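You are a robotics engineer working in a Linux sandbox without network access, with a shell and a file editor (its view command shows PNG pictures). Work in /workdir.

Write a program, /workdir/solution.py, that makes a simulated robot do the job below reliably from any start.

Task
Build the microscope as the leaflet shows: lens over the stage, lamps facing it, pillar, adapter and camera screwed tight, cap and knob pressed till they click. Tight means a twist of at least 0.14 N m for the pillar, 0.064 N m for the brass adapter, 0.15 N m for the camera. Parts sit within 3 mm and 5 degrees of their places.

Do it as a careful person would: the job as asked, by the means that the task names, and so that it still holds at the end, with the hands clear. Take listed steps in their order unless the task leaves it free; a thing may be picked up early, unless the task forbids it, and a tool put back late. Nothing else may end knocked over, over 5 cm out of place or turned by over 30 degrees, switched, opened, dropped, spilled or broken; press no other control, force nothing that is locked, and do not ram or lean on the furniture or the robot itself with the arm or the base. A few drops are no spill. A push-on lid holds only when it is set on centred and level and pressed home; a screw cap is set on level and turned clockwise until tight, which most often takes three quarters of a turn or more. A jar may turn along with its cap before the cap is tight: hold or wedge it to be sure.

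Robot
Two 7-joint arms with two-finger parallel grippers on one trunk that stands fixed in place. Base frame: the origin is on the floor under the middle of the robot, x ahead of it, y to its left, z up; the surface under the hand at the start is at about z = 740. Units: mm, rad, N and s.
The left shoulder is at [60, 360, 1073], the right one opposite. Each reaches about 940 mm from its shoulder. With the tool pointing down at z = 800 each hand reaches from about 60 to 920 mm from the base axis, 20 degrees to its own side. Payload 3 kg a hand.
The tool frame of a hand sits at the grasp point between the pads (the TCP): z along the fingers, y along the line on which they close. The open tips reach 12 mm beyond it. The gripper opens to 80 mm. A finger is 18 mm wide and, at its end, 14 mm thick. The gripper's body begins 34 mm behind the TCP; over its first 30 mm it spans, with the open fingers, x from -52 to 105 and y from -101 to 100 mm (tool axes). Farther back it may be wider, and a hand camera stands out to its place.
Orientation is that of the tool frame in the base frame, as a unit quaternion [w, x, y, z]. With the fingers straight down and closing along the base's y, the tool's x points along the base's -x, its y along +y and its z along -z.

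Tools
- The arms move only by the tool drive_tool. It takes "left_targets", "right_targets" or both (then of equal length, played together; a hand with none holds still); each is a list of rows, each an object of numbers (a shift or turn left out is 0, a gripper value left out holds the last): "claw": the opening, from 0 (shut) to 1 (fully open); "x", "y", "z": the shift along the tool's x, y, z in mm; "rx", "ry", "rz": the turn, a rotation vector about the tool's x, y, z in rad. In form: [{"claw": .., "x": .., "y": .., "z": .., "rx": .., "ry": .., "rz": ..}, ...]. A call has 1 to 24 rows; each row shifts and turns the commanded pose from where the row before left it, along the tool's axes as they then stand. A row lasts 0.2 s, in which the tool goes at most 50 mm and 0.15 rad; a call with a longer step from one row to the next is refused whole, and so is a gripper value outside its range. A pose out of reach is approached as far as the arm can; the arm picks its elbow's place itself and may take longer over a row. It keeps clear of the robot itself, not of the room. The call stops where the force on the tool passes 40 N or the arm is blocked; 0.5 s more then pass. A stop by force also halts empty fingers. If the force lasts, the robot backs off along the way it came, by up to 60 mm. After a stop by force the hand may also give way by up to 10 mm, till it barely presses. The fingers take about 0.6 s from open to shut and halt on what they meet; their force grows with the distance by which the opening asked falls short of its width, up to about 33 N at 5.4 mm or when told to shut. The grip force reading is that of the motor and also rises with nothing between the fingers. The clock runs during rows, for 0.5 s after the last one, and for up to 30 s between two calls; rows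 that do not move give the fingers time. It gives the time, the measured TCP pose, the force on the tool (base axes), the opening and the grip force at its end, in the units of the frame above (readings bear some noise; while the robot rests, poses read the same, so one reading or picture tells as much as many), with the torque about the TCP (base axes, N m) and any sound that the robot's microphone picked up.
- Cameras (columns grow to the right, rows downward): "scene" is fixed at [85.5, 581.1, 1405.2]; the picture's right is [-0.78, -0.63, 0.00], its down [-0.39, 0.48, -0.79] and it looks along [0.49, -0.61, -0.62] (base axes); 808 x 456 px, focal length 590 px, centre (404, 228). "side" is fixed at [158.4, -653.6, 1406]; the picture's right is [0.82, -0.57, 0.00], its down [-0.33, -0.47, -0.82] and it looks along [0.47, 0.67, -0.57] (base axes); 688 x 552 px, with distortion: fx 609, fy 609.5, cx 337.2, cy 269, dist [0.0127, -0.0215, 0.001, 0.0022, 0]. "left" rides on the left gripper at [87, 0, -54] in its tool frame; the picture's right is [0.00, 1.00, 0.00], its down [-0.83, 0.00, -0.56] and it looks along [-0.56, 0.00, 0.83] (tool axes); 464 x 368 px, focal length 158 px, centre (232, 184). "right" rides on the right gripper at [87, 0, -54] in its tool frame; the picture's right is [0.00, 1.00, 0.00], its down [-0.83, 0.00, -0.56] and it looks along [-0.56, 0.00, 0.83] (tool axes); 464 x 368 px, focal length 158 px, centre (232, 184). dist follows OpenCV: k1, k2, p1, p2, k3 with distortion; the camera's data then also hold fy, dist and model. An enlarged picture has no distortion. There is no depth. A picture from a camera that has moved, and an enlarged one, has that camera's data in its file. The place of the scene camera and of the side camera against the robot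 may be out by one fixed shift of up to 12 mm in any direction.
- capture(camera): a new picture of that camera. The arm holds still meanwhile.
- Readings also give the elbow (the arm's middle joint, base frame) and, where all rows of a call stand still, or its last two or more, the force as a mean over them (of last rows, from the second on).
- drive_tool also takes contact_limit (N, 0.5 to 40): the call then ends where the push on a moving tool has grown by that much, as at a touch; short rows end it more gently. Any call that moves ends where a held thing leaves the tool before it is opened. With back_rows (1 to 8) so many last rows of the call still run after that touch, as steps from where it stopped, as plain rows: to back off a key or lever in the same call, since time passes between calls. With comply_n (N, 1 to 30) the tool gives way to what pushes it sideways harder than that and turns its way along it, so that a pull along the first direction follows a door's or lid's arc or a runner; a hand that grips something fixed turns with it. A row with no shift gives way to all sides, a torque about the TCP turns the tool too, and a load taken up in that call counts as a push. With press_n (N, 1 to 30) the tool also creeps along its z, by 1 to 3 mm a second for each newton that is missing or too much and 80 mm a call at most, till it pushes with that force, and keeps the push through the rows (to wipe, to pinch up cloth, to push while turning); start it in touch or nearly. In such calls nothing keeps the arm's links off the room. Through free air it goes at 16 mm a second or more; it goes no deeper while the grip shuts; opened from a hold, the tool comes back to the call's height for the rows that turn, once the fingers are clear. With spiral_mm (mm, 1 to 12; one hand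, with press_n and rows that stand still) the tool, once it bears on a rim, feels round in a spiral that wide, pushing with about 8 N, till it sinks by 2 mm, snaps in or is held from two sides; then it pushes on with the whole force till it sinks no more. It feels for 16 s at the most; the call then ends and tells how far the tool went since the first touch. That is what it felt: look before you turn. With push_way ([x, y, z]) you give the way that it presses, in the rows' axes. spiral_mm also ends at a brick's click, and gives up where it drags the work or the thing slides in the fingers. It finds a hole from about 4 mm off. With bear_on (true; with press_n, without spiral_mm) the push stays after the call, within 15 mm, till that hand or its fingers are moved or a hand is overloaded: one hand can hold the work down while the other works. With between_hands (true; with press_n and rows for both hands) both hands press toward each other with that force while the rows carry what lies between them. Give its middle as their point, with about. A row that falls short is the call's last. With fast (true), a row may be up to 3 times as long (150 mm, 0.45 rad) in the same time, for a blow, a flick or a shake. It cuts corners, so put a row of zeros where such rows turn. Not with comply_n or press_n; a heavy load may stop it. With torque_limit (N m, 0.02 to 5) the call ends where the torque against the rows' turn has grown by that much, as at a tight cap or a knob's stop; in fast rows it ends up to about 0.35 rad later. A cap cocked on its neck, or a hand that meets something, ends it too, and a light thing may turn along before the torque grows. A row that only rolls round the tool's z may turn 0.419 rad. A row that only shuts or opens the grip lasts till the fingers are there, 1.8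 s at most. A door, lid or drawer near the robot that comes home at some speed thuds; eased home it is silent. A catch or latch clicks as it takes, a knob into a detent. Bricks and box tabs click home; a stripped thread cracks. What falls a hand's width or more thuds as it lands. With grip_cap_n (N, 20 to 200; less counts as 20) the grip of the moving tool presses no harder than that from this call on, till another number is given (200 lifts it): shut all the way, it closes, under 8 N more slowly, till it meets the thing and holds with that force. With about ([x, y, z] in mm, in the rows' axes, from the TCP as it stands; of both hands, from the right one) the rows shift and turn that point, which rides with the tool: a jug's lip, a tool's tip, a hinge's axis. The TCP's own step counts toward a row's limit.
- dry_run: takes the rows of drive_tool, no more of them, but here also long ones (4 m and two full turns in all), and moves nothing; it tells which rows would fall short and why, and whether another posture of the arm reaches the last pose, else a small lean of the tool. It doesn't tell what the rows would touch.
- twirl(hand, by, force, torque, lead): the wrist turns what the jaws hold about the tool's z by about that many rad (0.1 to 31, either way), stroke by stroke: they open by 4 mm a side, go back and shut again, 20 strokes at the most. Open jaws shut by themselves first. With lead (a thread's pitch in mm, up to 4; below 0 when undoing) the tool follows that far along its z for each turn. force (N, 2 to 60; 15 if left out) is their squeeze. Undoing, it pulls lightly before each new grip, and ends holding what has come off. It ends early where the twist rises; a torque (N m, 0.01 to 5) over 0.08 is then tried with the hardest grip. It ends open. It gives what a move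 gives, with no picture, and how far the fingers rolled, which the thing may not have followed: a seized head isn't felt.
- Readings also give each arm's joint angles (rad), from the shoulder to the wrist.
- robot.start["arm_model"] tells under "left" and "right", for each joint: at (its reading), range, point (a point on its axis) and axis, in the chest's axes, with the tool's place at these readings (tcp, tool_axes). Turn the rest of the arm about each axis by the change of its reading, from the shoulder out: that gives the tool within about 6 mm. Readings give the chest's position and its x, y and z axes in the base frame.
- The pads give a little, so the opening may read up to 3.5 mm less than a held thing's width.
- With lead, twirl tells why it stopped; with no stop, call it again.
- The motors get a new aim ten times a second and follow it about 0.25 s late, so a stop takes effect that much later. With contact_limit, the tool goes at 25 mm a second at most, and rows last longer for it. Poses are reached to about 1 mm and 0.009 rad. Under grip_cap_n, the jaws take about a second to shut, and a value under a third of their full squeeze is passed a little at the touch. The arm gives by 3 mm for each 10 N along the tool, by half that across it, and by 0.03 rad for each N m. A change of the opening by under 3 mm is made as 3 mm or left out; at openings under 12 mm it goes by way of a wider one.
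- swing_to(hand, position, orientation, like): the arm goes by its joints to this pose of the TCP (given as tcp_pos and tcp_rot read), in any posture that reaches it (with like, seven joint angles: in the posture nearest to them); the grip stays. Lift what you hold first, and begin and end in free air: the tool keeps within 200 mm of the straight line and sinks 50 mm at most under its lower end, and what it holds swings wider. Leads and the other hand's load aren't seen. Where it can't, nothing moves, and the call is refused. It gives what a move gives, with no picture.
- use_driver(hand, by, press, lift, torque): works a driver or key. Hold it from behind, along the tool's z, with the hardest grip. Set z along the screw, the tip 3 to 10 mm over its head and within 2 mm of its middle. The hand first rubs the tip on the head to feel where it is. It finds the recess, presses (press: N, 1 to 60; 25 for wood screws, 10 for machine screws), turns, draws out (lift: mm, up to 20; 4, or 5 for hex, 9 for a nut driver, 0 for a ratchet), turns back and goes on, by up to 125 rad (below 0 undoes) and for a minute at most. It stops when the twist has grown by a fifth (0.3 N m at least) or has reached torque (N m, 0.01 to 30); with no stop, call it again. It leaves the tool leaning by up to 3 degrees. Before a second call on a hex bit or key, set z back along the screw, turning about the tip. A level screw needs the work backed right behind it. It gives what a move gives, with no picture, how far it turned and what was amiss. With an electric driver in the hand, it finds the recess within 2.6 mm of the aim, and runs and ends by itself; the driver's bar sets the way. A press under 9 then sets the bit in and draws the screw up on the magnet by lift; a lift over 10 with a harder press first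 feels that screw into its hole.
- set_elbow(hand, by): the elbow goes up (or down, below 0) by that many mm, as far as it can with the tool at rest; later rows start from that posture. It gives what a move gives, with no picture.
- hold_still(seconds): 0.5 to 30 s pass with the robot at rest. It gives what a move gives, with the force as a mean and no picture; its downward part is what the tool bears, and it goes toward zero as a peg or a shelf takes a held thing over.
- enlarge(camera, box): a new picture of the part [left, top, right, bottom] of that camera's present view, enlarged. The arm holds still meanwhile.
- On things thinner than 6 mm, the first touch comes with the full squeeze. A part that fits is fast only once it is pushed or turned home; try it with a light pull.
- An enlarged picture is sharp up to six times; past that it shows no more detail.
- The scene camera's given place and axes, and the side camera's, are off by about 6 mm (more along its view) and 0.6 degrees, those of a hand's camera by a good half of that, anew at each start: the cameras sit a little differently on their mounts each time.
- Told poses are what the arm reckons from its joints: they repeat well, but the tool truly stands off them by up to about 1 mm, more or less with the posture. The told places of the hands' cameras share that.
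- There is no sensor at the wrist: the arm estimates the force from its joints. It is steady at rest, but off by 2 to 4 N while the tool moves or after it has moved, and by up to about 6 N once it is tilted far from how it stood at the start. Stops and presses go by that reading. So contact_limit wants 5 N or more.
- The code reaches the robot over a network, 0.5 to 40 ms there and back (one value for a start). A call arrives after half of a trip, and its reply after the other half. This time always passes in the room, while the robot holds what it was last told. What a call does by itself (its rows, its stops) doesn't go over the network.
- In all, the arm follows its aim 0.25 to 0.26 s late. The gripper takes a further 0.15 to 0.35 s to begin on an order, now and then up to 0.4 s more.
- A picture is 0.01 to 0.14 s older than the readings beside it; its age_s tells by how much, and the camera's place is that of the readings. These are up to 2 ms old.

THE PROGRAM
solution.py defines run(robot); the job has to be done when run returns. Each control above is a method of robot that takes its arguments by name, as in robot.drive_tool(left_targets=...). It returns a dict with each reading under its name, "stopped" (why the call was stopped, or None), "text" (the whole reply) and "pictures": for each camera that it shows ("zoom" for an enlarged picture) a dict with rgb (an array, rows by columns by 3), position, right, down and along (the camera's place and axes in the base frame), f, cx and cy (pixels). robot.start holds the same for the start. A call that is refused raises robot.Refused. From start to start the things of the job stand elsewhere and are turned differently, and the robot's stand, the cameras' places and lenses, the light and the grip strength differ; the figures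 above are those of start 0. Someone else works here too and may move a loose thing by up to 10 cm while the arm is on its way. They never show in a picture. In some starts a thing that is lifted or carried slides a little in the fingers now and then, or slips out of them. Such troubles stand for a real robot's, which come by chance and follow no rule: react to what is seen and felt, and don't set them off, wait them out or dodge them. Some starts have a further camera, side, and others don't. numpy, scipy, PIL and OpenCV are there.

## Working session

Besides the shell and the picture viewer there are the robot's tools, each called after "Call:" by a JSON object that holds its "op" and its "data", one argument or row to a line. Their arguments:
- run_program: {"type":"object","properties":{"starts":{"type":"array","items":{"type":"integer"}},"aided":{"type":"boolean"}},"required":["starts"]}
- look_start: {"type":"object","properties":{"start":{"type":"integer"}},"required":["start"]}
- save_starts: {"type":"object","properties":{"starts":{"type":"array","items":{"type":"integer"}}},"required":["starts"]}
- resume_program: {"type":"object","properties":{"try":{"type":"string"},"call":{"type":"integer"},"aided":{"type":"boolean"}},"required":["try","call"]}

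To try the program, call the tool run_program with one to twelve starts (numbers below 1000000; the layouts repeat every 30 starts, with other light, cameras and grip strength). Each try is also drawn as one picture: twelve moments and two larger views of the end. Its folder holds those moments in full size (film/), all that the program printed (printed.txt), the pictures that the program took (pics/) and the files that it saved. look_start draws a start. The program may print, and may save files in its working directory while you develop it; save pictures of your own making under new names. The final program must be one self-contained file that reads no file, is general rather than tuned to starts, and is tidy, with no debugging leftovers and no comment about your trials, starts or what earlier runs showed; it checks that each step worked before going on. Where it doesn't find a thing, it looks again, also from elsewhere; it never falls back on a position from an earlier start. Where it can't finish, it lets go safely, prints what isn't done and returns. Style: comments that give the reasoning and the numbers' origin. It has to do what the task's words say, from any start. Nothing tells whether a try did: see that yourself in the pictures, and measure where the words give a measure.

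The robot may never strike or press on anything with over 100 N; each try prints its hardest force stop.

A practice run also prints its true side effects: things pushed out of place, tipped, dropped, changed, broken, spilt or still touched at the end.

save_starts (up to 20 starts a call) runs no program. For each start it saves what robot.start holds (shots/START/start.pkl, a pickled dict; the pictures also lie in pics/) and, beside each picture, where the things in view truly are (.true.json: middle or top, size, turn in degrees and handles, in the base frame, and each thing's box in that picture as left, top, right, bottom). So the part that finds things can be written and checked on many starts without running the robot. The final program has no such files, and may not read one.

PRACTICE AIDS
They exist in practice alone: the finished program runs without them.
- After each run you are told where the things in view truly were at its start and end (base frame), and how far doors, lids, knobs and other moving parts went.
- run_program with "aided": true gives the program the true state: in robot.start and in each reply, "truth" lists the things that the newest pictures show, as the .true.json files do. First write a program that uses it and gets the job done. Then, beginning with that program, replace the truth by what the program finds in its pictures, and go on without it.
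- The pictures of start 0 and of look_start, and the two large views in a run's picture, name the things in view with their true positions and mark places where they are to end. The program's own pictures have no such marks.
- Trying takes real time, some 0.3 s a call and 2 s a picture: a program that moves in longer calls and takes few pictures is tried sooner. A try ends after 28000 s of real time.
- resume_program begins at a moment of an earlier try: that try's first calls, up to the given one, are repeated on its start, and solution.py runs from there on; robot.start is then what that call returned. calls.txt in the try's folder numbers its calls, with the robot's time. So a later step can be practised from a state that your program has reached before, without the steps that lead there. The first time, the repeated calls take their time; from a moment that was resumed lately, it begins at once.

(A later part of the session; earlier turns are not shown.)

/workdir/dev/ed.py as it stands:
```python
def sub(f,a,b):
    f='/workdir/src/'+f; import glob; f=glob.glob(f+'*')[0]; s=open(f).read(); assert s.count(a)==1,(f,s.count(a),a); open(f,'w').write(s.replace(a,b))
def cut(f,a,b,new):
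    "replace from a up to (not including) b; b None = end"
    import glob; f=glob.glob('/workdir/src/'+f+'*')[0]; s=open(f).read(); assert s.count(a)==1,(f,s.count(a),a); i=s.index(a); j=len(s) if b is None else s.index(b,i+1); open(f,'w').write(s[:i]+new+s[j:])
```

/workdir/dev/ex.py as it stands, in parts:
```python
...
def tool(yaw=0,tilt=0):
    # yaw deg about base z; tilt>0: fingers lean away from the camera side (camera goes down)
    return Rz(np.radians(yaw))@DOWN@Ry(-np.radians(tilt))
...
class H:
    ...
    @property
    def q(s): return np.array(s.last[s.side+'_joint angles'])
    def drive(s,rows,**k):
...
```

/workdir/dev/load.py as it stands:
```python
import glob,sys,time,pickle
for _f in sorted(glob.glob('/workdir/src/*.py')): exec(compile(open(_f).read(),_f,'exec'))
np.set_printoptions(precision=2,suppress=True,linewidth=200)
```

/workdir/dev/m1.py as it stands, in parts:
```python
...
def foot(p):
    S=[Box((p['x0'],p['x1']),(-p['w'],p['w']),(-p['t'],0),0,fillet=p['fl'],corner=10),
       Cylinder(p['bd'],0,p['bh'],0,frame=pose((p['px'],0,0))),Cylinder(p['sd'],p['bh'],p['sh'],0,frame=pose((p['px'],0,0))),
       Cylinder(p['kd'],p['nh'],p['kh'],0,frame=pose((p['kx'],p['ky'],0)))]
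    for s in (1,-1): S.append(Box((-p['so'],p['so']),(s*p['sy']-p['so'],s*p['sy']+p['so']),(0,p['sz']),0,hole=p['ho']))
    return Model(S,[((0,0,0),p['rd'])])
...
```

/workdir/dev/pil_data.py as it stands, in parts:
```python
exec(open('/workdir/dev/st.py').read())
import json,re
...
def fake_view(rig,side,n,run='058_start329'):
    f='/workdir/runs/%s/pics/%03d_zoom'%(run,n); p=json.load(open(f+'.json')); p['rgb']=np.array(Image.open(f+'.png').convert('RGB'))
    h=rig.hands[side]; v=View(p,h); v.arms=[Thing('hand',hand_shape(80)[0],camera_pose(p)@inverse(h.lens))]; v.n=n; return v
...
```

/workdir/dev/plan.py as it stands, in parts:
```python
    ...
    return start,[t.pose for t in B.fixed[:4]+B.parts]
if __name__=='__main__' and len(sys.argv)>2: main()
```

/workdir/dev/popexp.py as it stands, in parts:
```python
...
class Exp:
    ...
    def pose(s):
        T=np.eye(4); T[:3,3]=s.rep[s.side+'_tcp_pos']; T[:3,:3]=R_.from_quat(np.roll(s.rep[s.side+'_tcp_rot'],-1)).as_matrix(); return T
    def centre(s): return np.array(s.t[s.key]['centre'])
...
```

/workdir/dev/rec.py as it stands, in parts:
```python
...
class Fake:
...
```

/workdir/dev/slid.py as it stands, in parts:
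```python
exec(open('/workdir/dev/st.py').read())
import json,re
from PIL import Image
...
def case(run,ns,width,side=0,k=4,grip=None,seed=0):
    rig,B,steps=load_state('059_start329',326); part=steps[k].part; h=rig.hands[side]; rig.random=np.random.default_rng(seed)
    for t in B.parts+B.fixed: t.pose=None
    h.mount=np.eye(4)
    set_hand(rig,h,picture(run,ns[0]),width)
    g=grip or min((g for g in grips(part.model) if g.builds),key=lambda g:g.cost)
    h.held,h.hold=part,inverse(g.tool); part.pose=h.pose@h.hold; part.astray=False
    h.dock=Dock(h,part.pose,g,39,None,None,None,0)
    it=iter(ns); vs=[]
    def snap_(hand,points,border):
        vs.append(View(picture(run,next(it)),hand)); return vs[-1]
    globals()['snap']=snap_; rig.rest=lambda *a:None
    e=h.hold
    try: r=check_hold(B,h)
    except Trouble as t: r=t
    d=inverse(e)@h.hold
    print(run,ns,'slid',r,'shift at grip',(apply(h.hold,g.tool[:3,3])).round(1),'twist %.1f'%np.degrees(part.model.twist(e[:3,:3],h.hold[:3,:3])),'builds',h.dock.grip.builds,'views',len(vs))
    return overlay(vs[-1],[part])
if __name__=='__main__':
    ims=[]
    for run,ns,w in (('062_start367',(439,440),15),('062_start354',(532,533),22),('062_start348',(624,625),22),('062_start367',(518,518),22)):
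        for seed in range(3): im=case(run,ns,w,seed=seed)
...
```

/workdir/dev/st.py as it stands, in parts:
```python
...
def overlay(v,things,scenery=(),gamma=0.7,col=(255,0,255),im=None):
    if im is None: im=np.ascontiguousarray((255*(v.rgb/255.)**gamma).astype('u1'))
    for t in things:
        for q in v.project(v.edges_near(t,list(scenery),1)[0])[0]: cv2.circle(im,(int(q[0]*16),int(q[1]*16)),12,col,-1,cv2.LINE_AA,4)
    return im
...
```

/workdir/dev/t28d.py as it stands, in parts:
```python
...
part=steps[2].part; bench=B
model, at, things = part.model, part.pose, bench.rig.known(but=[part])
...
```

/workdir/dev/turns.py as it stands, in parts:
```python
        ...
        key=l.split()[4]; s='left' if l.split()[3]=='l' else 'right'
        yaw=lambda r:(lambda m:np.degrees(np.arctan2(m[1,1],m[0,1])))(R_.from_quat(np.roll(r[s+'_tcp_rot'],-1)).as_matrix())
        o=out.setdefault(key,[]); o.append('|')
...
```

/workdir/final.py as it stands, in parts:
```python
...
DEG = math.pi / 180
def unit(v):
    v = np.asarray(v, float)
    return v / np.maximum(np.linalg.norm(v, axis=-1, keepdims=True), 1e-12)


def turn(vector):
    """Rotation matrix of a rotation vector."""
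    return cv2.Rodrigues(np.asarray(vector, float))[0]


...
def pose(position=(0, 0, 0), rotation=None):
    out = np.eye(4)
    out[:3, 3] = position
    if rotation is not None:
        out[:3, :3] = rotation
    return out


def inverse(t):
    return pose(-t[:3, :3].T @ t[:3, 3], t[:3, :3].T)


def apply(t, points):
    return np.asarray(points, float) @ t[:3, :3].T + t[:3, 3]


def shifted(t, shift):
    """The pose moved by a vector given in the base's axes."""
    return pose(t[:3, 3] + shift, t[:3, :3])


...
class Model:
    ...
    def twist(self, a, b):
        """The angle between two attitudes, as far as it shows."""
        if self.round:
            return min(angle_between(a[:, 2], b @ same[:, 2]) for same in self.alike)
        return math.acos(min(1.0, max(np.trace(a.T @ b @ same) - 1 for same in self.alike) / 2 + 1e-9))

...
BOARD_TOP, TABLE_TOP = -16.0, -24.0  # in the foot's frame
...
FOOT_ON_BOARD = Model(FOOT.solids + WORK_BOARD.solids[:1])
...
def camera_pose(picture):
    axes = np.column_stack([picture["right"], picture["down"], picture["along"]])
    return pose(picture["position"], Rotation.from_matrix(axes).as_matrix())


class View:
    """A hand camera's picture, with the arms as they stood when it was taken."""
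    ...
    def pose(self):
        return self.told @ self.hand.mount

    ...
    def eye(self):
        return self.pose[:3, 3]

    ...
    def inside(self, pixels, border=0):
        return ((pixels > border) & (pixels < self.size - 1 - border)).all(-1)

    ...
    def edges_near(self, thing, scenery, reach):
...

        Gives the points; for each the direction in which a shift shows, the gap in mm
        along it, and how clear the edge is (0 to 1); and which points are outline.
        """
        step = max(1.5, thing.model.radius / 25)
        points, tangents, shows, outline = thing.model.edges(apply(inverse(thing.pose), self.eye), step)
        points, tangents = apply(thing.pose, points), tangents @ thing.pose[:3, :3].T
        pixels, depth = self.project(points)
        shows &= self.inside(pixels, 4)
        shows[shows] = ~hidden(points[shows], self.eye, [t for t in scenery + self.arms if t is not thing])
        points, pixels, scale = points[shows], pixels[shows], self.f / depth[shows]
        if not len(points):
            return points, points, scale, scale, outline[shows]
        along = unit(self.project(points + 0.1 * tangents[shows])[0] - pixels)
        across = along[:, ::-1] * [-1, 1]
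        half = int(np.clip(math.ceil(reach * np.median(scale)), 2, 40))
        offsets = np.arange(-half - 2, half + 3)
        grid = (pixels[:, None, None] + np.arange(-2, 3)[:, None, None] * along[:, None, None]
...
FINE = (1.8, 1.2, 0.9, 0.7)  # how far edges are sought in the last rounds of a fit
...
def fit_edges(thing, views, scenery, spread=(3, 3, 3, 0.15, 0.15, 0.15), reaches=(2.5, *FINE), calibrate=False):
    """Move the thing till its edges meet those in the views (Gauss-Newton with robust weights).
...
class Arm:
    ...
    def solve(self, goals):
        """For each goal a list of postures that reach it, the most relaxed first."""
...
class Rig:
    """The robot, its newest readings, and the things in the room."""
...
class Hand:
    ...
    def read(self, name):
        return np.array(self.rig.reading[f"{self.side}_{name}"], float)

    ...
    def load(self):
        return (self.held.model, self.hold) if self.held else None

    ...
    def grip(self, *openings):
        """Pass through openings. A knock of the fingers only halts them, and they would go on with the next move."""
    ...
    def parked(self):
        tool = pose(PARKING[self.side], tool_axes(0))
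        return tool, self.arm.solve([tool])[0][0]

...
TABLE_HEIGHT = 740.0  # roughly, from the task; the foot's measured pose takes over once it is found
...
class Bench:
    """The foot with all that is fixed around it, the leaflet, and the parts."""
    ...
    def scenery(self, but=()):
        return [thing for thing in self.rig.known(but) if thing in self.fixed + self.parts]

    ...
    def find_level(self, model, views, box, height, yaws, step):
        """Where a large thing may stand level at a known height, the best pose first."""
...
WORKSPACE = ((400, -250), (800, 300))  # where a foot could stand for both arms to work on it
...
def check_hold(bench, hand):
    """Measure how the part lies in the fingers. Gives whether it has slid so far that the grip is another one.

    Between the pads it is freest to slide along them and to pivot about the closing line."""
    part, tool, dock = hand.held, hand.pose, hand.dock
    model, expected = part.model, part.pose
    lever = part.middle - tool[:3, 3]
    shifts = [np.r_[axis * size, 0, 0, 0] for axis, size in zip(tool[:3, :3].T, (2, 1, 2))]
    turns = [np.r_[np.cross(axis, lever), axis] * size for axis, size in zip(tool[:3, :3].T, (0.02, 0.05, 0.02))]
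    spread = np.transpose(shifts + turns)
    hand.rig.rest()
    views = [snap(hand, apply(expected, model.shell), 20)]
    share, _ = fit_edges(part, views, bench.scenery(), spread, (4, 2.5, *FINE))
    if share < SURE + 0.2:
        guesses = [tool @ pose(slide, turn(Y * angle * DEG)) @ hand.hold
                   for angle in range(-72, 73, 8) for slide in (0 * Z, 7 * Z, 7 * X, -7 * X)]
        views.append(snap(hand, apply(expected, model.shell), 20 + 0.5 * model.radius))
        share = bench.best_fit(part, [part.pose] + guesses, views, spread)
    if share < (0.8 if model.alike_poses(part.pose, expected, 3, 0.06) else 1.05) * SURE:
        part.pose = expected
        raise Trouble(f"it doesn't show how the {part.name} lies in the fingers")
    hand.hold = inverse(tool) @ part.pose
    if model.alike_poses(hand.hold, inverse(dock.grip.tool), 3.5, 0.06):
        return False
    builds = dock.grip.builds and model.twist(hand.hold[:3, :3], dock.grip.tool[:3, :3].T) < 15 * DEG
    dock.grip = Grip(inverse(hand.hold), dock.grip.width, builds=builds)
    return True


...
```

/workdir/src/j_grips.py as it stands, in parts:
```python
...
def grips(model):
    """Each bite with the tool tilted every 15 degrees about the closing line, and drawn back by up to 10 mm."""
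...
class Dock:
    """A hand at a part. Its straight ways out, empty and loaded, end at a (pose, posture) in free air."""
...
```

```bash
cd /workdir; cat > /tmp/t1.py <<'E'
__name__='x'
exec(open('/workdir/dev/slid.py').read())
import sys
_ls=load_state
def calibrated(run,side_pics):
    pass
ims=[]
rng=np.random.default_rng(1)
src=open('/workdir/dev/slid.py').read()
exec(src.replace("h.mount=np.eye(4)","h.mount=MOUNT").split("if __name__")[0].split("import json,re")[1])
for run,ns,w in (('062_start367',(439,440),15),('062_start354',(532,533),22),('062_start348',(624,625),22)):
    for seed in range(8):
        MOUNT=pose(rng.normal(size=3)*2.5,turn(rng.normal(size=3)*0.004))
        im=case(run,ns,w,seed=seed)
E
python3 /tmp/t1.py > /tmp/before.txt; python3 - <<'E'
exec(open('/workdir/dev/ed.py').read())
sub('k_','''                   for angle in range(-72, 73, 8) for slide in (0 * Z, 7 * Z, 7 * X, -7 * X)]
''','''                   for angle in range(-72, 73, 8) for slide in (0 * Z, 7 * Z, 7 * X, -7 * X)]
        guesses += [shifted(expected, aside - depth * Z) for depth in (7, 14, 21, 28)  # a tall part can sink far
                    for aside in np.outer((0, -7, 7), tool[:3, 0])]
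''')
E
python3 /tmp/t1.py > /tmp/after.txt; cat /tmp/before.txt; echo; cat /tmp/after.txt
```

```text
062_start367 (439, 440) slid True shift at grip [-3.6 -0.  11.6] twist 0.5 builds True views 2
062_start367 (439, 440) slid True shift at grip [-3.1 -2.6 10. ] twist 0.7 builds True views 2
062_start367 (439, 440) slid True shift at grip [ 1.1 -3.  11.3] twist 0.3 builds True views 2
062_start367 (439, 440) slid True shift at grip [ 8.2 -1.2  0.6] twist 48.7 builds False views 2
062_start367 (439, 440) slid True shift at grip [ 4.2 -3.5 -1.7] twist 67.8 builds False views 2
062_start367 (439, 440) slid True shift at grip [2.6 1.3 8.8] twist 47.1 builds False views 2
062_start367 (439, 440) slid True shift at grip [ 1.3 -2.8  7.6] twist 1.1 builds True views 2
062_start367 (439, 440) slid True shift at grip [-8.7 -2.1  4.1] twist 50.3 builds False views 2
062_start354 (532, 533) slid True shift at grip [3.4 5.2 2.2] twist 0.8 builds True views 2
062_start354 (532, 533) slid True shift at grip [2.7 4.6 4.4] twist 1.2 builds True views 2
062_start354 (532, 533) slid True shift at grip [6.4 3.6 0.3] twist 0.8 builds True views 2
062_start354 (532, 533) slid True shift at grip [ 6.9  4.4 -1.3] twist 0.6 builds True views 2
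062_start354 (532, 533) slid True shift at grip [4.2 1.4 2.8] twist 0.5 builds True views 2
062_start354 (532, 533) slid True shift at grip [-4.6  3.  -2.3] twist 68.6 builds False views 2
062_start354 (532, 533) slid True shift at grip [5.8 5.7 0.5] twist 0.7 builds True views 2
062_start354 (532, 533) slid True shift at grip [1.5 2.2 0.9] twist 64.3 builds False views 2
062_start348 (624, 625) slid True shift at grip [ 5.2  0.1 -4.8] twist 0.3 builds True views 2
062_start348 (624, 625) slid False shift at grip [ 0.1  0.3 -0.2] twist 0.6 builds True views 1
062_start348 (624, 625) slid True shift at grip [ 3.8  5.  -2.7] twist 0.2 builds True views 2
062_start348 (624, 625) slid True shift at grip [ 4.2  0.4 -3.8] twist 0.4 builds True views 2
062_start348 (624, 625) slid True shift at grip [ 9.8  5.7 -4.1] twist 0.1 builds True views 2
062_start348 (624, 625) slid True shift at grip [ 4.4 -2.6 -2.4] twist 1.1 builds True views 2
062_start348 (624, 625) slid True shift at grip [ 3.7 -0.2 -3.9] twist 0.8 builds True views 2
062_start348 (624, 625) slid True shift at grip [ 8.9  0.7 -3.3] twist 0.4 builds True views 2

062_start367 (439, 440) slid True shift at grip [-4.   0.1 29. ] twist 0.5 builds True views 2
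062_start367 (439, 440) slid True shift at grip [-2.9 -2.5 29.9] twist 0.6 builds True views 2
062_start367 (439, 440) slid True shift at grip [ 0.1 -2.9 29.1] twist 0.5 builds True views 2
062_start367 (439, 440) slid True shift at grip [-1.  -2.6 30.2] twist 0.8 builds True views 2
062_start367 (439, 440) slid True shift at grip [ 4.2 -3.5 -1.7] twist 67.8 builds False views 2
062_start367 (439, 440) slid True shift at grip [ 1.9  4.4 30.1] twist 1.2 builds True views 2
062_start367 (439, 440) slid True shift at grip [ 2.3 -2.9 32.2] twist 0.2 builds True views 2
062_start367 (439, 440) slid True shift at grip [ 0.8 -1.3 31.1] twist 0.5 builds True views 2
062_start354 (532, 533) slid True shift at grip [ 3.7  5.1 20.6] twist 1.4 builds True views 2
062_start354 (532, 533) slid True shift at grip [6.4 5.1 6.5] twist 0.6 builds True views 2
062_start354 (532, 533) slid True shift at grip [5.4 3.6 0.7] twist 0.5 builds True views 2
062_start354 (532, 533) slid True shift at grip [ 6.9  4.4 -1.3] twist 0.6 builds True views 2
062_start354 (532, 533) slid True shift at grip [4.2 1.4 2.8] twist 0.5 builds True views 2
062_start354 (532, 533) slid True shift at grip [-4.6  3.  -2.3] twist 68.6 builds False views 2
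062_start354 (532, 533) slid True shift at grip [6.5 5.7 2.8] twist 1.2 builds True views 2
062_start354 (532, 533) slid True shift at grip [1.7 2.1 0.8] twist 64.3 builds False views 2
062_start348 (624, 625) slid True shift at grip [ 5.2  0.1 -4.8] twist 0.3 builds True views 2
062_start348 (624, 625) slid False shift at grip [ 0.1  0.3 -0.2] twist 0.6 builds True views 1
062_start348 (624, 625) slid True shift at grip [ 3.8  5.  -2.7] twist 0.2 builds True views 2
062_start348 (624, 625) slid True shift at grip [ 4.2  0.4 -3.8] twist 0.4 builds True views 2
062_start348 (624, 625) slid True shift at grip [ 9.8  5.7 -4.1] twist 0.1 builds True views 2
062_start348 (624, 625) slid True shift at grip [ 4.4 -2.6 -2.4] twist 1.1 builds True views 2
062_start348 (624, 625) slid True shift at grip [ 3.7 -0.2 -3.9] twist 0.8 builds True views 2
062_start348 (624, 625) slid True shift at grip [ 7.8  0.8 -2.7] twist 0.3 builds True views 2
```

```bash
cd /workdir; cat src/i_scout.py; ls runs/062_start354/pics | grep png | sort -n | head -30 | tr '\n' ' '; head -50 runs/062_start354/calls.txt | tr '\n' ';'
```

```text
# ----------------------------------------------------------------------------
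# Where to look
# ----------------------------------------------------------------------------

WORKSPACE = ((400, -250), (800, 300))  # where a foot could stand for both arms to work on it
# Room that may hold something before it has been looked at: parts as high as the pillar, and the leaflet behind them.
UNSEEN_TABLE = Model([Box((250, 700), (-1000, 1000), (600, 935), MAT),
                      Box((700, 1200), (-1000, 1000), (600, 1015), MAT)])
UNSEEN_BENCH = Model([Box((-200, 215), (-1000, 1000), (-100, 165), MAT),
                      Box((0, 100), (-330, 330), (0, 300), MAT, frame=pose((185, 0, TABLE_TOP), turn(Y * 27 * DEG)))])


def explore(bench, attempt):
    """Find the foot, the cameras' mounts, the leaflet and the parts. Each attempt looks from elsewhere."""
    rig, foot = bench.rig, bench.foot
    for thing in bench.fixed:
        thing.pose = None
    bench.unseen.model, bench.unseen.pose = UNSEEN_TABLE, np.eye(4)
    views = []
    for hand in rig.hands:
        hand.other.park()
        look_from(hand, np.array([580, hand.sign * (60 + 90 * (attempt % 3)), TABLE_HEIGHT]), -0.5 * hand.sign, 0, 520)
        views.append(View(rig.call("capture", camera=hand.side)["pictures"][hand.side], hand))
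    at = bench.find_level(FOOT_ON_BOARD, views, WORKSPACE, TABLE_HEIGHT, np.arange(-30, 31, 6) * DEG, 14)[0]
    foot.pose = bench.board.pose = bench.table.pose = bench.unseen.pose = at
    bench.unseen.model = UNSEEN_BENCH

    # The foot seen from all round is the gauge for the cameras, which sit up to 8 mm off their told places.
    gauge, views = [], []
    for hand in rig.hands[::-1]:
        hand.other.park()
        for yaw, tilt, distance in ((40, 0, 340), (0, 25, 400), (0, -30, 320), (-45, 10, 340), (-95, 0, 340)):
            if not look_from(hand, foot.middle, hand.sign * (yaw + 7 * attempt) * DEG, tilt * DEG, distance):
                continue
            gauge.append(snap(hand, apply(at, FOOT.shell), 25))
            if tilt > 20:  # this one also sees the leaflet
                corners = [(x, y, z) for x, z in ((200, TABLE_TOP), (380, 240)) for y in (-310, 310)]
                views.append(snap(hand, apply(at, corners), 0))
        views += scan(bench, hand)
    share, _ = fit_edges(foot, gauge, [], (10, 10, 10, 0.01, 0.01, 0.1), (20, 14, 10, 7, 5, 3, 2, 1.5, 1.2, 1), True)
    if share < SURE:
        raise Trouble("the foot was not found")
    bench.board.pose = bench.table.pose = foot.pose
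    bench.find_leaflet(views)
    bench.assign(bench.parts, views, bench.area(PART_AREA))
    bench.unseen.pose = None


def scan(bench, hand):
    """Views of the hand's half of the bench: four cells, each from two sides."""
    middles = (-70, 90), (-70, 270), (145, 270), (145, 90)
    cells = [apply(bench.board.pose, (x, hand.sign * y, -10)) for x, y in middles]
    return look_over(hand, [(cell, -45) for cell in cells] + [(cell, 25) for cell in cells[::-1]], 105)


def look_over(hand, sights, reach):
    """Steep views of squares of the bench, given as (middle, yaw). The yaw is varied a little, so that no two
    searches see the same."""
    return [snap(hand, middle + reach * np.array([X + Y, X - Y, Y - X, -X - Y]), 0) for middle, yaw in sights
            if look_from(hand, middle, hand.sign * (yaw + hand.rig.random.uniform(-8, 8)) * DEG, -8 * DEG, 340)]


def nearer_hands(rig, point):
    return sorted(rig.hands, key=lambda hand: -hand.sign * point[1])


def search_bench(bench, but=None):
    """Look for all the loose parts, all over the bench."""
    views = []
    for hand in bench.rig.hands:
        hand.other.park()
        views += scan(bench, hand)
    bench.assign([part for part in bench.parts if part not in [*bench.fixed, but]], views, bench.area(PART_AREA))


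def search_around(bench, part):
    """Look for a part within 150 mm of where it was last."""
    middle, hand = np.append(part.middle[:2], bench.floor(part.middle)), nearer_hands(bench.rig, part.middle)[0]
    hand.other.park()
    if views := look_over(hand, [(middle, yaw) for yaw in (-70, 0, 60)], 150):
        bench.assign([part], views, square(middle, 150))


def close_ups(hand, thing, border=18.0, also=None):
    """Near pictures from two sides. Pictures of a second thing from the same places share their errors."""
    hand.other.park()
    views, others = [], []
    for _ in range(2):
        views.append(close_up(hand, thing, views, border))
        if also:
            others.append(snap(hand, apply(also.pose, also.model.shell), 15))
    return (views, others) if also else views


def locate(bench, part):
    """Measure a part's pose from near by. Where it isn't, search for it, farther each time."""
    def measure():
        for _ in range(3):  # again if it is far from where the pictures were aimed, or partly outside them
            middle, views = part.middle, close_ups(nearer_hands(bench.rig, part.middle)[0], part)
            if bench.pinpoint(part, views) <= SURE:
                return False
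            if math.dist(part.middle, middle) < 15 and all(view.takes_in(part) for view in views):
                break
        return True

    for searches in range(4):
        if part.pose is not None and not part.astray:
            believed = part.pose
            if measure():
                part.margin = 1.0
                for other in bench.loose(but=[part]):  # what was seen from afar in the same place was a mistake
                    other.astray = overlap(part, other) > 5
                return
            part.pose, part.astray = believed, True
        if searches == 0 and part.pose is not None:
            search_around(bench, part)
        elif searches < 3:
            search_bench(bench)
    raise Trouble(f"the {part.name} was not found")
000_left.png 000_right.png 000_scene.png 000_side.png 004_left.png 009_right.png 013_zoom.png 016_zoom.png 017_zoom.png 022_zoom.png 027_zoom.png 031_zoom.png 034_zoom.png 038_zoom.png 041_zoom.png 045_zoom.png 048_zoom.png 052_zoom.png 055_zoom.png 059_zoom.png 066_zoom.png 070_zoom.png 071_zoom.png 076_zoom.png 081_zoom.png 084_zoom.png 088_zoom.png 091_zoom.png 095_zoom.png 098_zoom.png 1 2.2 s swing_to;2 3.8 s swing_to;3 4.9 s hold_still;4 4.9 s capture;5 6.7 s swing_to;6 9.2 s swing_to;7 10.3 s hold_still;8 10.3 s capture;9 13.3 s swing_to;10 14.4 s hold_still;11 14.4 s enlarge;12 16.8 s swing_to;13 17.9 s hold_still;14 17.9 s enlarge;15 17.9 s enlarge;16 20.9 s swing_to;17 22.7 s swing_to;18 23.8 s hold_still;19 23.8 s enlarge;20 26.9 s swing_to;21 28.4 s swing_to;22 29.5 s hold_still;23 29.5 s enlarge;24 31.3 s swing_to;25 32.4 s hold_still;26 32.4 s enlarge;27 34.5 s swing_to;28 35.6 s hold_still;29 35.6 s enlarge;30 37.5 s swing_to;31 38.6 s hold_still;32 38.6 s enlarge;33 40.8 s swing_to;34 41.9 s hold_still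;35 41.9 s enlarge;36 43.0 s swing_to;37 44.1 s hold_still;38 44.1 s enlarge;39 46.7 s swing_to;40 47.8 s hold_still;41 47.8 s enlarge;42 49.0 s swing_to;43 50.1 s hold_still;44 50.2 s enlarge;45 52.3 s swing_to;46 53.4 s hold_still;47 53.4 s enlarge;48 54.8 s swing_to;49 55.9 s hold_still;50 55.9 s enlarge;
```

Call:
{"op": "save_starts", "data": {
  "starts": [354,367,348]
}}

```text
shots/354: start.pkl, pics/000_scene.true.json, pics/000_right.true.json, pics/000_left.true.json, pics/000_side.true.json
shots/367: start.pkl, pics/000_scene.true.json, pics/000_right.true.json, pics/000_left.true.json, pics/000_side.true.json
shots/348: start.pkl, pics/000_scene.true.json, pics/000_right.true.json, pics/000_left.true.json, pics/000_side.true.json
```

```bash
cd /workdir; cat > dev/slid.py <<'E'
"""offline: the in-hand measurement on the pictures of an unlogged run"""
exec(open('/workdir/dev/st.py').read())
import json,re,os
from PIL import Image
def names(run): return sorted((os.path.basename(f)[:-4] for f in glob.glob('/workdir/runs/%s/pics/*.png'%run)),key=lambda f:int(f.split('_')[0]))
def picture(run,n):
    f='/workdir/runs/%s/pics/%s'%(run,n if isinstance(n,str) else '%03d_zoom'%n); p=json.load(open(f+'.json')); p['rgb']=np.array(Image.open(f+'.png').convert('RGB')); return p
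def set_hand(rig,h,p,width=80):
    t=camera_pose(p)@inverse(h.lens)
    rig.reading[h.side+'_tcp_pos']=t[:3,3].tolist(); rig.reading[h.side+'_tcp_rot']=np.roll(Rotation.from_matrix(t[:3,:3]).as_quat(),1).tolist(); rig.reading[h.side+'_width']=width
    qs=h.arm.solve([t])[0]
    if qs: rig.reading[h.side+'_joint angles']=list(qs[0])
def park(rig,h):
    t,q=h.parked(); rig.reading[h.side+'_tcp_pos']=t[:3,3].tolist(); rig.reading[h.side+'_joint angles']=list(q)
def view(run,rig,side,n,width=80):
    h=rig.hands[side]; p=picture(run,n); park(rig,h.other); set_hand(rig,h,p,width); return View(p,h)
@functools.lru_cache(None)
def bench_of(run):
    rig=Rig(Fake(pickle.load(open('/workdir/shots/%s/start.pkl'%run.split('start')[1],'rb')))); B=Bench(rig); N=names(run)[4:]
    at=B.find_level(FOOT_ON_BOARD,[view(run,rig,0,N[0]),view(run,rig,1,N[1])],WORKSPACE,TABLE_HEIGHT,np.arange(-30,31,6)*DEG,14)[0]
    B.foot.pose=at
    gauge=[view(run,rig,1,N[i]) for i in (2,3,5,6,7)]+[view(run,rig,0,N[i+14]) for i in (2,3,5,6,7)]
    s=fit_edges(B.foot,gauge,[],(10,10,10,0.01,0.01,0.1),(20,14,10,7,5,3,2,1.5,1.2,1),True)
    B.board.pose=B.table.pose=B.foot.pose
    print(run,'gauge',s,[h.mount[:3,3].round(1) for h in rig.hands]); return B
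def case(run,ns,width,side=0,name='pillar',grip=None,seed=0,off=np.eye(4)):
    B=bench_of(run); rig=B.rig; part=next(p for p in B.parts if p.name==name); h=rig.hands[side]; rig.random=np.random.default_rng(seed)
    for t in B.parts: t.pose=None
    view(run,rig,side,ns[0],width)
    g=grip or min((g for g in grips(part.model) if g.builds),key=lambda g:g.cost)
    h.held,h.hold=part,off@inverse(g.tool); part.pose=h.pose@h.hold; part.astray=False
    h.dock=Dock(h,part.pose,g,39,None,None,None,0)
    it=iter(ns); vs=[]
    def snap_(hand,points,border):
        vs.append(View(picture(run,next(it)),hand)); return vs[-1]
    globals()['snap']=snap_; rig.rest=lambda *a:None
    e=h.hold
    try: r=check_hold(B,h)
    except Trouble as t: r=t
    at=part.pose; s=fit_edges(part,vs,B.scenery(),np.repeat([0.01,1e-5],3),FINE); part.pose=at
    print(run,ns,'slid',r,'shift at grip',(apply(h.hold,g.tool[:3,3])).round(1),'twist %.1f'%np.degrees(part.model.twist(e[:3,:3],h.hold[:3,:3])),'builds',h.dock.grip.builds,'views',len(vs),'share %.2f n%d'%s,'over board %.1f'%(at[2,3]-B.board.pose[2,3]-BOARD_TOP))
    return overlay(vs[-1],[part])
CASES=(('062_start367',(439,440),15),('062_start354',(532,533),22),('062_start348',(624,625),22),('062_start354',(644,644),22))
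if __name__=='__main__':
    ims=[]; rng=np.random.default_rng(0)
    for run,ns,w in CASES:
        for seed in range(6): im=case(run,ns,w,seed=seed,off=pose(rng.normal(size=3)*[0.7,0,1],turn(rng.normal(size=3)*0.004)))
        ims.append(im)
    Image.fromarray(np.vstack([np.hstack(ims[:2]),np.hstack(ims[2:])])).resize((1392,1104),Image.LANCZOS).save('/tmp/four.png')
E
python3 dev/slid.py
```

```text
062_start367 gauge (0.8392208234248936, 337.8) [array([ 1.8, -1.5,  0.9]), array([-1.7, -1.5, -4.4])]
062_start367 (439, 440) slid True shift at grip [ 8.7 -0.2  1.3] twist 48.4 builds False views 2 share 0.74 n137 over board 83.4
062_start367 (439, 440) slid it doesn't show how the pillar lies in the fingers shift at grip [ 0.9  0.  -0.7] twist 0.0 builds True views 2 share 0.54 n96 over board 32.8
062_start367 (439, 440) slid True shift at grip [-0.5 -0.2 31.2] twist 0.0 builds True views 2 share 0.75 n117 over board 0.9
062_start367 (439, 440) slid True shift at grip [11.9  0.  -1.6] twist 48.0 builds False views 2 share 0.23 n43 over board 85.6
062_start367 (439, 440) slid True shift at grip [-0.7 -0.2 31.4] twist 0.1 builds True views 2 share 0.75 n116 over board 0.7
062_start367 (439, 440) slid True shift at grip [10.2 -1.1  0.2] twist 48.9 builds False views 2 share 0.72 n122 over board 85.3
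062_start354 gauge (0.8572879708852068, 336.2) [array([-1.9, -0.4,  9.2]), array([-1.5,  1.1, -2.9])]
062_start354 (532, 533) slid True shift at grip [ 3.1 -0.4 -1.4] twist 67.9 builds False views 2 share 0.37 n43 over board 130.1
062_start354 (532, 533) slid True shift at grip [ 1.   0.1 -0.7] twist 69.3 builds False views 2 share 0.66 n137 over board 131.4
062_start354 (532, 533) slid True shift at grip [ 1.   0.1 11. ] twist 0.6 builds True views 2 share 0.80 n112 over board 20.2
062_start354 (532, 533) slid True shift at grip [ 1.1  0.2 11. ] twist 0.4 builds True views 2 share 0.80 n112 over board 20.3
062_start354 (532, 533) slid True shift at grip [ 2.3 -0.1 -1.2] twist 68.7 builds False views 2 share 0.79 n137 over board 131.0
062_start354 (532, 533) slid True shift at grip [-4.1  0.3  1.3] twist 68.6 builds False views 2 share 0.76 n134 over board 128.5
062_start348 gauge (0.827309799521405, 334.8) [array([1.1, 0.3, 4.5]), array([ 2.4, -0.7,  2.8])]
062_start348 (624, 625) slid False shift at grip [0.1 1.6 0.7] twist 0.6 builds True views 2 share 0.74 n112 over board 31.8
062_start348 (624, 625) slid False shift at grip [0.2 1.6 0.7] twist 0.5 builds True views 2 share 0.74 n113 over board 31.9
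062_start348 (624, 625) slid False shift at grip [0.3 1.6 0.7] twist 0.3 builds True views 2 share 0.74 n113 over board 31.9
062_start348 (624, 625) slid False shift at grip [0.1 1.6 0.7] twist 0.6 builds True views 2 share 0.74 n112 over board 31.8
062_start348 (624, 625) slid False shift at grip [0.6 1.6 0.5] twist 0.9 builds True views 2 share 0.74 n113 over board 32.1
062_start348 (624, 625) slid False shift at grip [0.1 1.5 0.8] twist 0.6 builds True views 2 share 0.74 n113 over board 31.8
062_start354 (644, 644) slid False shift at grip [-0.7  0.1  0.3] twist 0.2 builds True views 1 share 0.85 n106 over board 31.0
062_start354 (644, 644) slid False shift at grip [0.3 0.1 0.4] twist 0.6 builds True views 1 share 0.86 n107 over board 30.9
062_start354 (644, 644) slid False shift at grip [0.5 0.1 0.1] twist 0.4 builds True views 1 share 0.86 n107 over board 31.2
062_start354 (644, 644) slid False shift at grip [-0.3  0.1  0.2] twist 0.2 builds True views 1 share 0.86 n106 over board 31.1
062_start354 (644, 644) slid False shift at grip [0.3 0.1 0.1] twist 0.7 builds True views 1 share 0.86 n107 over board 31.1
062_start354 (644, 644) slid False shift at grip [-0.9  0.1  0.4] twist 0.2 builds True views 1 share 0.83 n106 over board 30.8
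```

View /tmp/four.png

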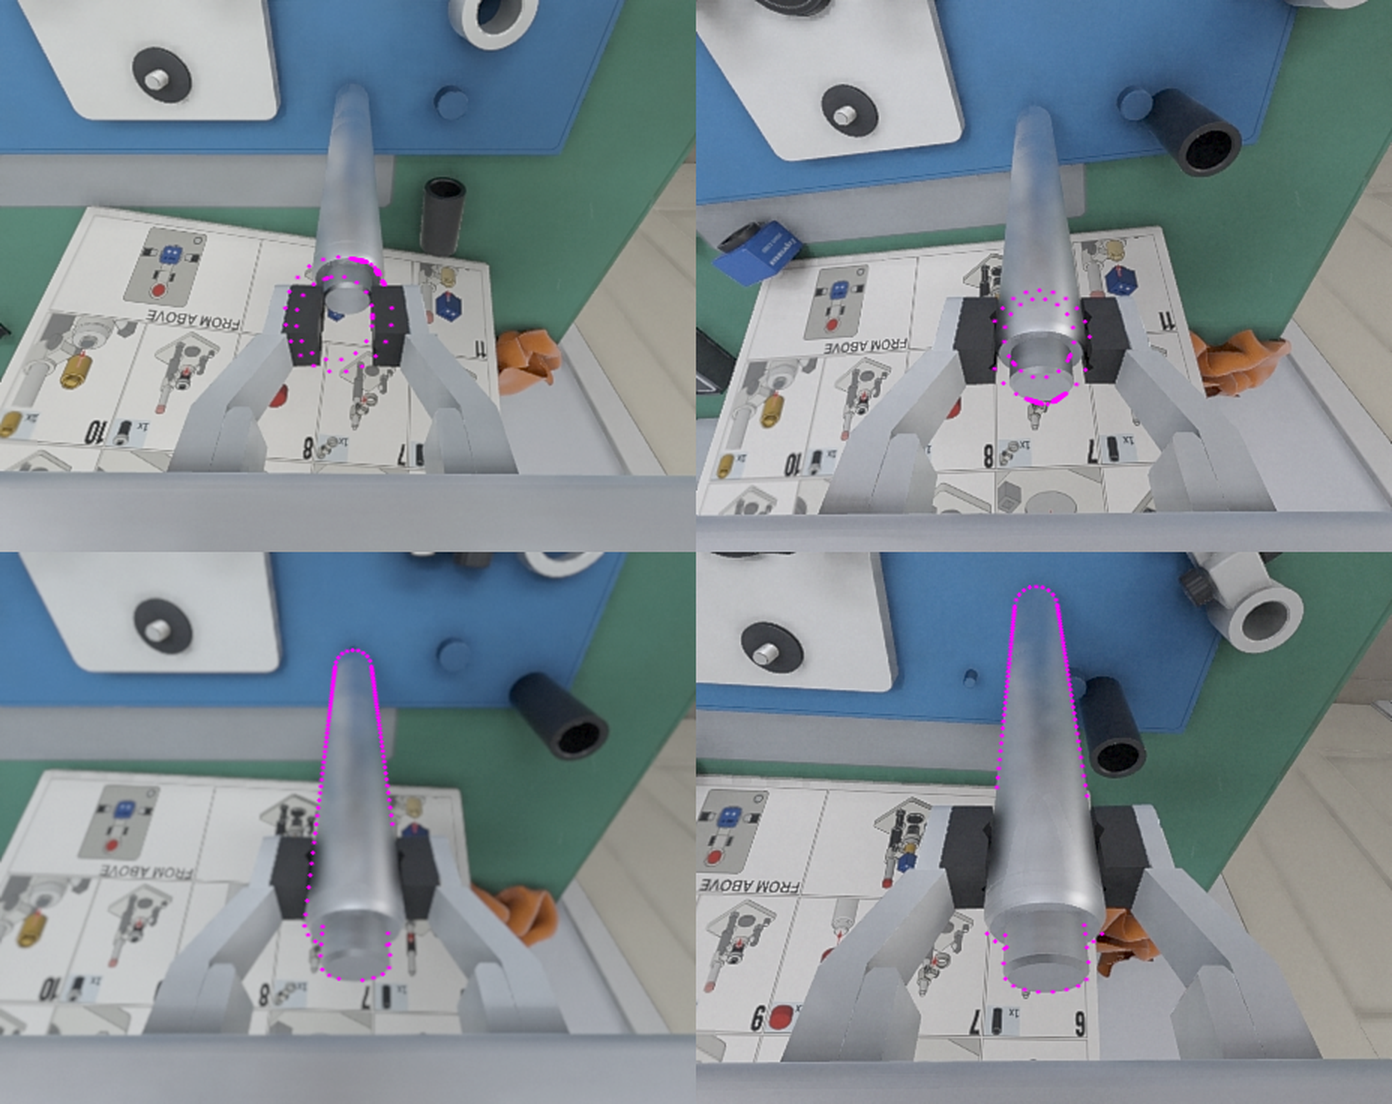

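```bash
cd /workdir; grep -n "def edges" -A28 src/b_solids.py | head -110; python3 - <<'E'
exec(open('/workdir/dev/ed.py').read())
sub('d_','''        shows &= self.inside(pixels, 4)
''','''        # Seen end on, a long edge shrinks to a few pixels, and would count as met wherever it touches another one.
        shows &= self.inside(pixels, 4) & (np.abs((tangents * unit(points - self.eye)).sum(1)) < math.cos(12 * DEG))
''')
E
python3 dev/slid.py
```

```text
56:    def edges(self, eye, step):
57-        rows = []
58-        for radius, side, fillet in ((self.r, 1, self.fillet), (self.bore, -1, 0.0)):
59-            if radius:
60-                out = circle(max(16, round(2 * math.pi * round(radius) / step)))
61-                for z, face in ((self.z0, -Z), (self.z1, Z)):
62-                    rows.append(edge_rows(out * radius + z * Z, np.cross(Z, out), side * out, face, fillet))
63-        reach = math.hypot(eye[0], eye[1])
64-        if reach > self.r * 1.05:
65-            z = midpoints(0, 1, step / max(1, round(self.z1 - self.z0)))
66-            z = self.z0 + self.fillet + z * (self.z1 - self.z0 - 2 * self.fillet)
67-            for side in (1, -1):
68-                a = heading(eye) + side * math.acos(self.r / reach)
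69-                out = np.array([math.cos(a), math.sin(a), 0])
70-                lean = 0.01 * unit([eye[0], eye[1], 0])
71-                rows.append(edge_rows(out * self.r + z[:, None] * Z, Z, out + lean, out - lean, 0.0))
72-        return np.vstack(rows)
73-
74-    def entry(self, origin, ray):
75-        """Where along each ray (0 to 1) it enters the solid; infinite where it doesn't."""
76-        t0, t1 = slab(origin[:, 2], ray[:, 2], self.z0 + SKIN, self.z1 - SKIN)
77-        o, d = origin[:, :2], ray[:, :2]
78-        a = np.maximum((d * d).sum(1), 1e-9)
79-        b = (o * d).sum(1) / a
80-        radius = self.r - SKIN - 0.3 * self.fillet
81-        root = b * b - ((o * o).sum(1) - radius ** 2) / a
82-        half = np.sqrt(np.maximum(root, 0))
83-        t0 = np.maximum(np.maximum(t0, -b - half), 0)
84-        t1 = np.minimum(np.minimum(t1, -b + half), 1)
--
128:    def edges(self, eye, step):
129-        rows, axes = [], np.eye(3)
130-        for k in range(3):
131-            if k == 2 and self.corner:
132-                continue
133-            i, j = (k + 1) % 3, (k + 2) % 3
134-            length = self.half[k] - max(self.fillet, self.corner)
135-            along = midpoints(-1, 1, step / max(1, round(length)))[:, None] * length * axes[k]
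136-            for a in (axes[i], -axes[i]):
137-                for b in (axes[j], -axes[j]):
138-                    rows.append(edge_rows(along + (a + b) * self.half, axes[k], a, b, self.fillet))
139-        if self.hole:
140-            for out in (X, Y, -X, -Y):
141-                along = midpoints(-0.8, 0.8, 0.4)[:, None] * self.hole * np.cross(Z, out)
142-                rows.append(edge_rows(along + out * self.hole + self.half[2] * Z, np.cross(Z, out), -out, Z, 0.0))
143-        return np.vstack(rows)
144-
145-    def entry(self, origin, ray):
146-        half = self.half - SKIN - 0.3 * self.fillet
147-        t0, t1 = slab(origin.T, ray.T, -half[:, None], half[:, None])
148-        t0, t1 = functools.reduce(np.maximum, t0, 0.0), functools.reduce(np.minimum, t1, 1.0)
149-        return np.where(t1 > t0, t0, np.inf)
150-
151-    def distance(self, p):
152-        d = np.abs(p) - self.half
153-        outside = np.maximum(d, 0)
154-        return np.sqrt(np.einsum("...i,...i", outside, outside)) + np.minimum(greatest(d), 0)
155-
156-    def surface(self, step):
--
219:    def edges(self, eye, step):
220-        """Edge samples for an eye: points, tangents, which of them show, and which are outline."""
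221-        rows = []
222-        for s in self.solids:
223-            e = s.edges(apply(s.back, eye), step)
224-            e[:, :12] = (e[:, :12].reshape(-1, 3) @ s.frame[:3, :3].T).reshape(-1, 12)
225-            e[:, :3] += s.frame[:3, 3]
226-            rows.append(e)
227-        for centre, diameter in self.marks:
228-            out = circle(max(12, round(math.pi * round(diameter) / step)))
229-            face = Z if centre[2] else -Z
230-            rows.append(edge_rows(out * diameter / 2 + centre, np.cross(Z, out), face, face, 0.0))
231-        e = np.vstack(rows)
232-        point, tangent, a, b, fillet = e[:, :3], e[:, 3:6], e[:, 6:9], e[:, 9:12], e[:, 12]
233-        sight = unit(eye - point)
234-        faces_a, faces_b = (a * sight).sum(1) > 0, (b * sight).sum(1) > 0
235-        outline = faces_a != faces_b
236-        across = unit(np.cross(tangent, sight))
237-        across *= np.sign((across * (a + b)).sum(1))[:, None]
238-        point = point + fillet[:, None] * np.where(outline[:, None], across, unit(a + b))
239-        # Inside the outline a rounded edge is only a soft shade and can't be measured.
240-        shows = (outline | (faces_a & (fillet < 0.7))) & ~self.hides(point, eye)
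241-        return point, tangent, shows, outline
242-
243-
244-class Thing:
245-    """A model at a pose in the base frame; the pose is None while it is not known."""
246-
247-    def __init__(self, name, model, at=None, margin=0.0):
062_start367 gauge (0.8410012426375528, 336.4) [array([ 1.8, -1.5,  0.9]), array([-1.7, -1.5, -4.4])]
062_start367 (439, 440) slid True shift at grip [-1.1 -0.2 31.7] twist 0.3 builds True views 2 share 0.75 n116 over board 0.5
062_start367 (439, 440) slid True shift at grip [-1.  -0.2 31.6] twist 0.2 builds True views 2 share 0.75 n116 over board 0.5
062_start367 (439, 440) slid True shift at grip [-0.5 -0.2 31.2] twist 0.0 builds True views 2 share 0.74 n117 over board 0.9
062_start367 (439, 440) slid True shift at grip [-1.2 -0.2 31.8] twist 0.6 builds True views 2 share 0.75 n117 over board 0.3
062_start367 (439, 440) slid True shift at grip [-0.8 -0.2 31.5] twist 0.1 builds True views 2 share 0.75 n115 over board 0.6
062_start367 (439, 440) slid True shift at grip [-0.8 -0.2 31.5] twist 0.3 builds True views 2 share 0.75 n116 over board 0.7
062_start354 gauge (0.8585597847672681, 334.3) [array([-1.9, -0.4,  9.2]), array([-1.5,  1.2, -2.9])]
062_start354 (532, 533) slid True shift at grip [ 1.3  0.1 10.9] twist 0.6 builds True views 2 share 0.80 n111 over board 20.3
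062_start354 (532, 533) slid True shift at grip [ 1.1  0.1 11. ] twist 1.0 builds True views 2 share 0.80 n112 over board 20.3
062_start354 (532, 533) slid True shift at grip [ 1.5  0.1 10.8] twist 0.8 builds True views 2 share 0.79 n112 over board 20.4
062_start354 (532, 533) slid True shift at grip [ 0.9  0.1 11.1] twist 0.4 builds True views 2 share 0.80 n112 over board 20.2
062_start354 (532, 533) slid True shift at grip [ 0.8  0.2 11. ] twist 0.6 builds True views 2 share 0.80 n112 over board 20.2
062_start354 (532, 533) slid True shift at grip [ 1.   0.1 11. ] twist 0.8 builds True views 2 share 0.80 n112 over board 20.2
062_start348 gauge (0.83011675676476, 332.4) [array([1.2, 0.3, 4.5]), array([ 2.4, -0.7,  2.8])]
062_start348 (624, 625) slid False shift at grip [0.1 1.6 0.7] twist 0.6 builds True views 2 share 0.74 n112 over board 31.8
062_start348 (624, 625) slid False shift at grip [0.5 1.6 0.6] twist 0.6 builds True views 2 share 0.74 n112 over board 31.9
062_start348 (624, 625) slid False shift at grip [0.6 1.6 0.5] twist 0.4 builds True views 2 share 0.73 n113 over board 32.0
062_start348 (624, 625) slid False shift at grip [0.  1.6 0.7] twist 0.6 builds True views 2 share 0.74 n112 over board 31.8
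062_start348 (624, 625) slid False shift at grip [0.1 1.6 0.7] twist 0.8 builds True views 2 share 0.74 n112 over board 31.8
062_start348 (624, 625) slid False shift at grip [0.1 1.6 0.7] twist 0.6 builds True views 2 share 0.74 n112 over board 31.8
062_start354 (644, 644) slid False shift at grip [-0.7  0.1  0.3] twist 0.2 builds True views 1 share 0.85 n106 over board 31.0
062_start354 (644, 644) slid False shift at grip [0.3 0.1 0.4] twist 0.6 builds True views 1 share 0.86 n107 over board 30.8
062_start354 (644, 644) slid False shift at grip [0.5 0.1 0.1] twist 0.4 builds True views 1 share 0.86 n107 over board 31.1
062_start354 (644, 644) slid False shift at grip [-0.3  0.1  0.2] twist 0.2 builds True views 1 share 0.86 n106 over board 31.1
062_start354 (644, 644) slid False shift at grip [0.3 0.1 0.1] twist 0.7 builds True views 1 share 0.86 n107 over board 31.1
062_start354 (644, 644) slid False shift at grip [-0.9  0.1  0.4] twist 0.2 builds True views 1 share 0.83 n106 over board 30.8
```

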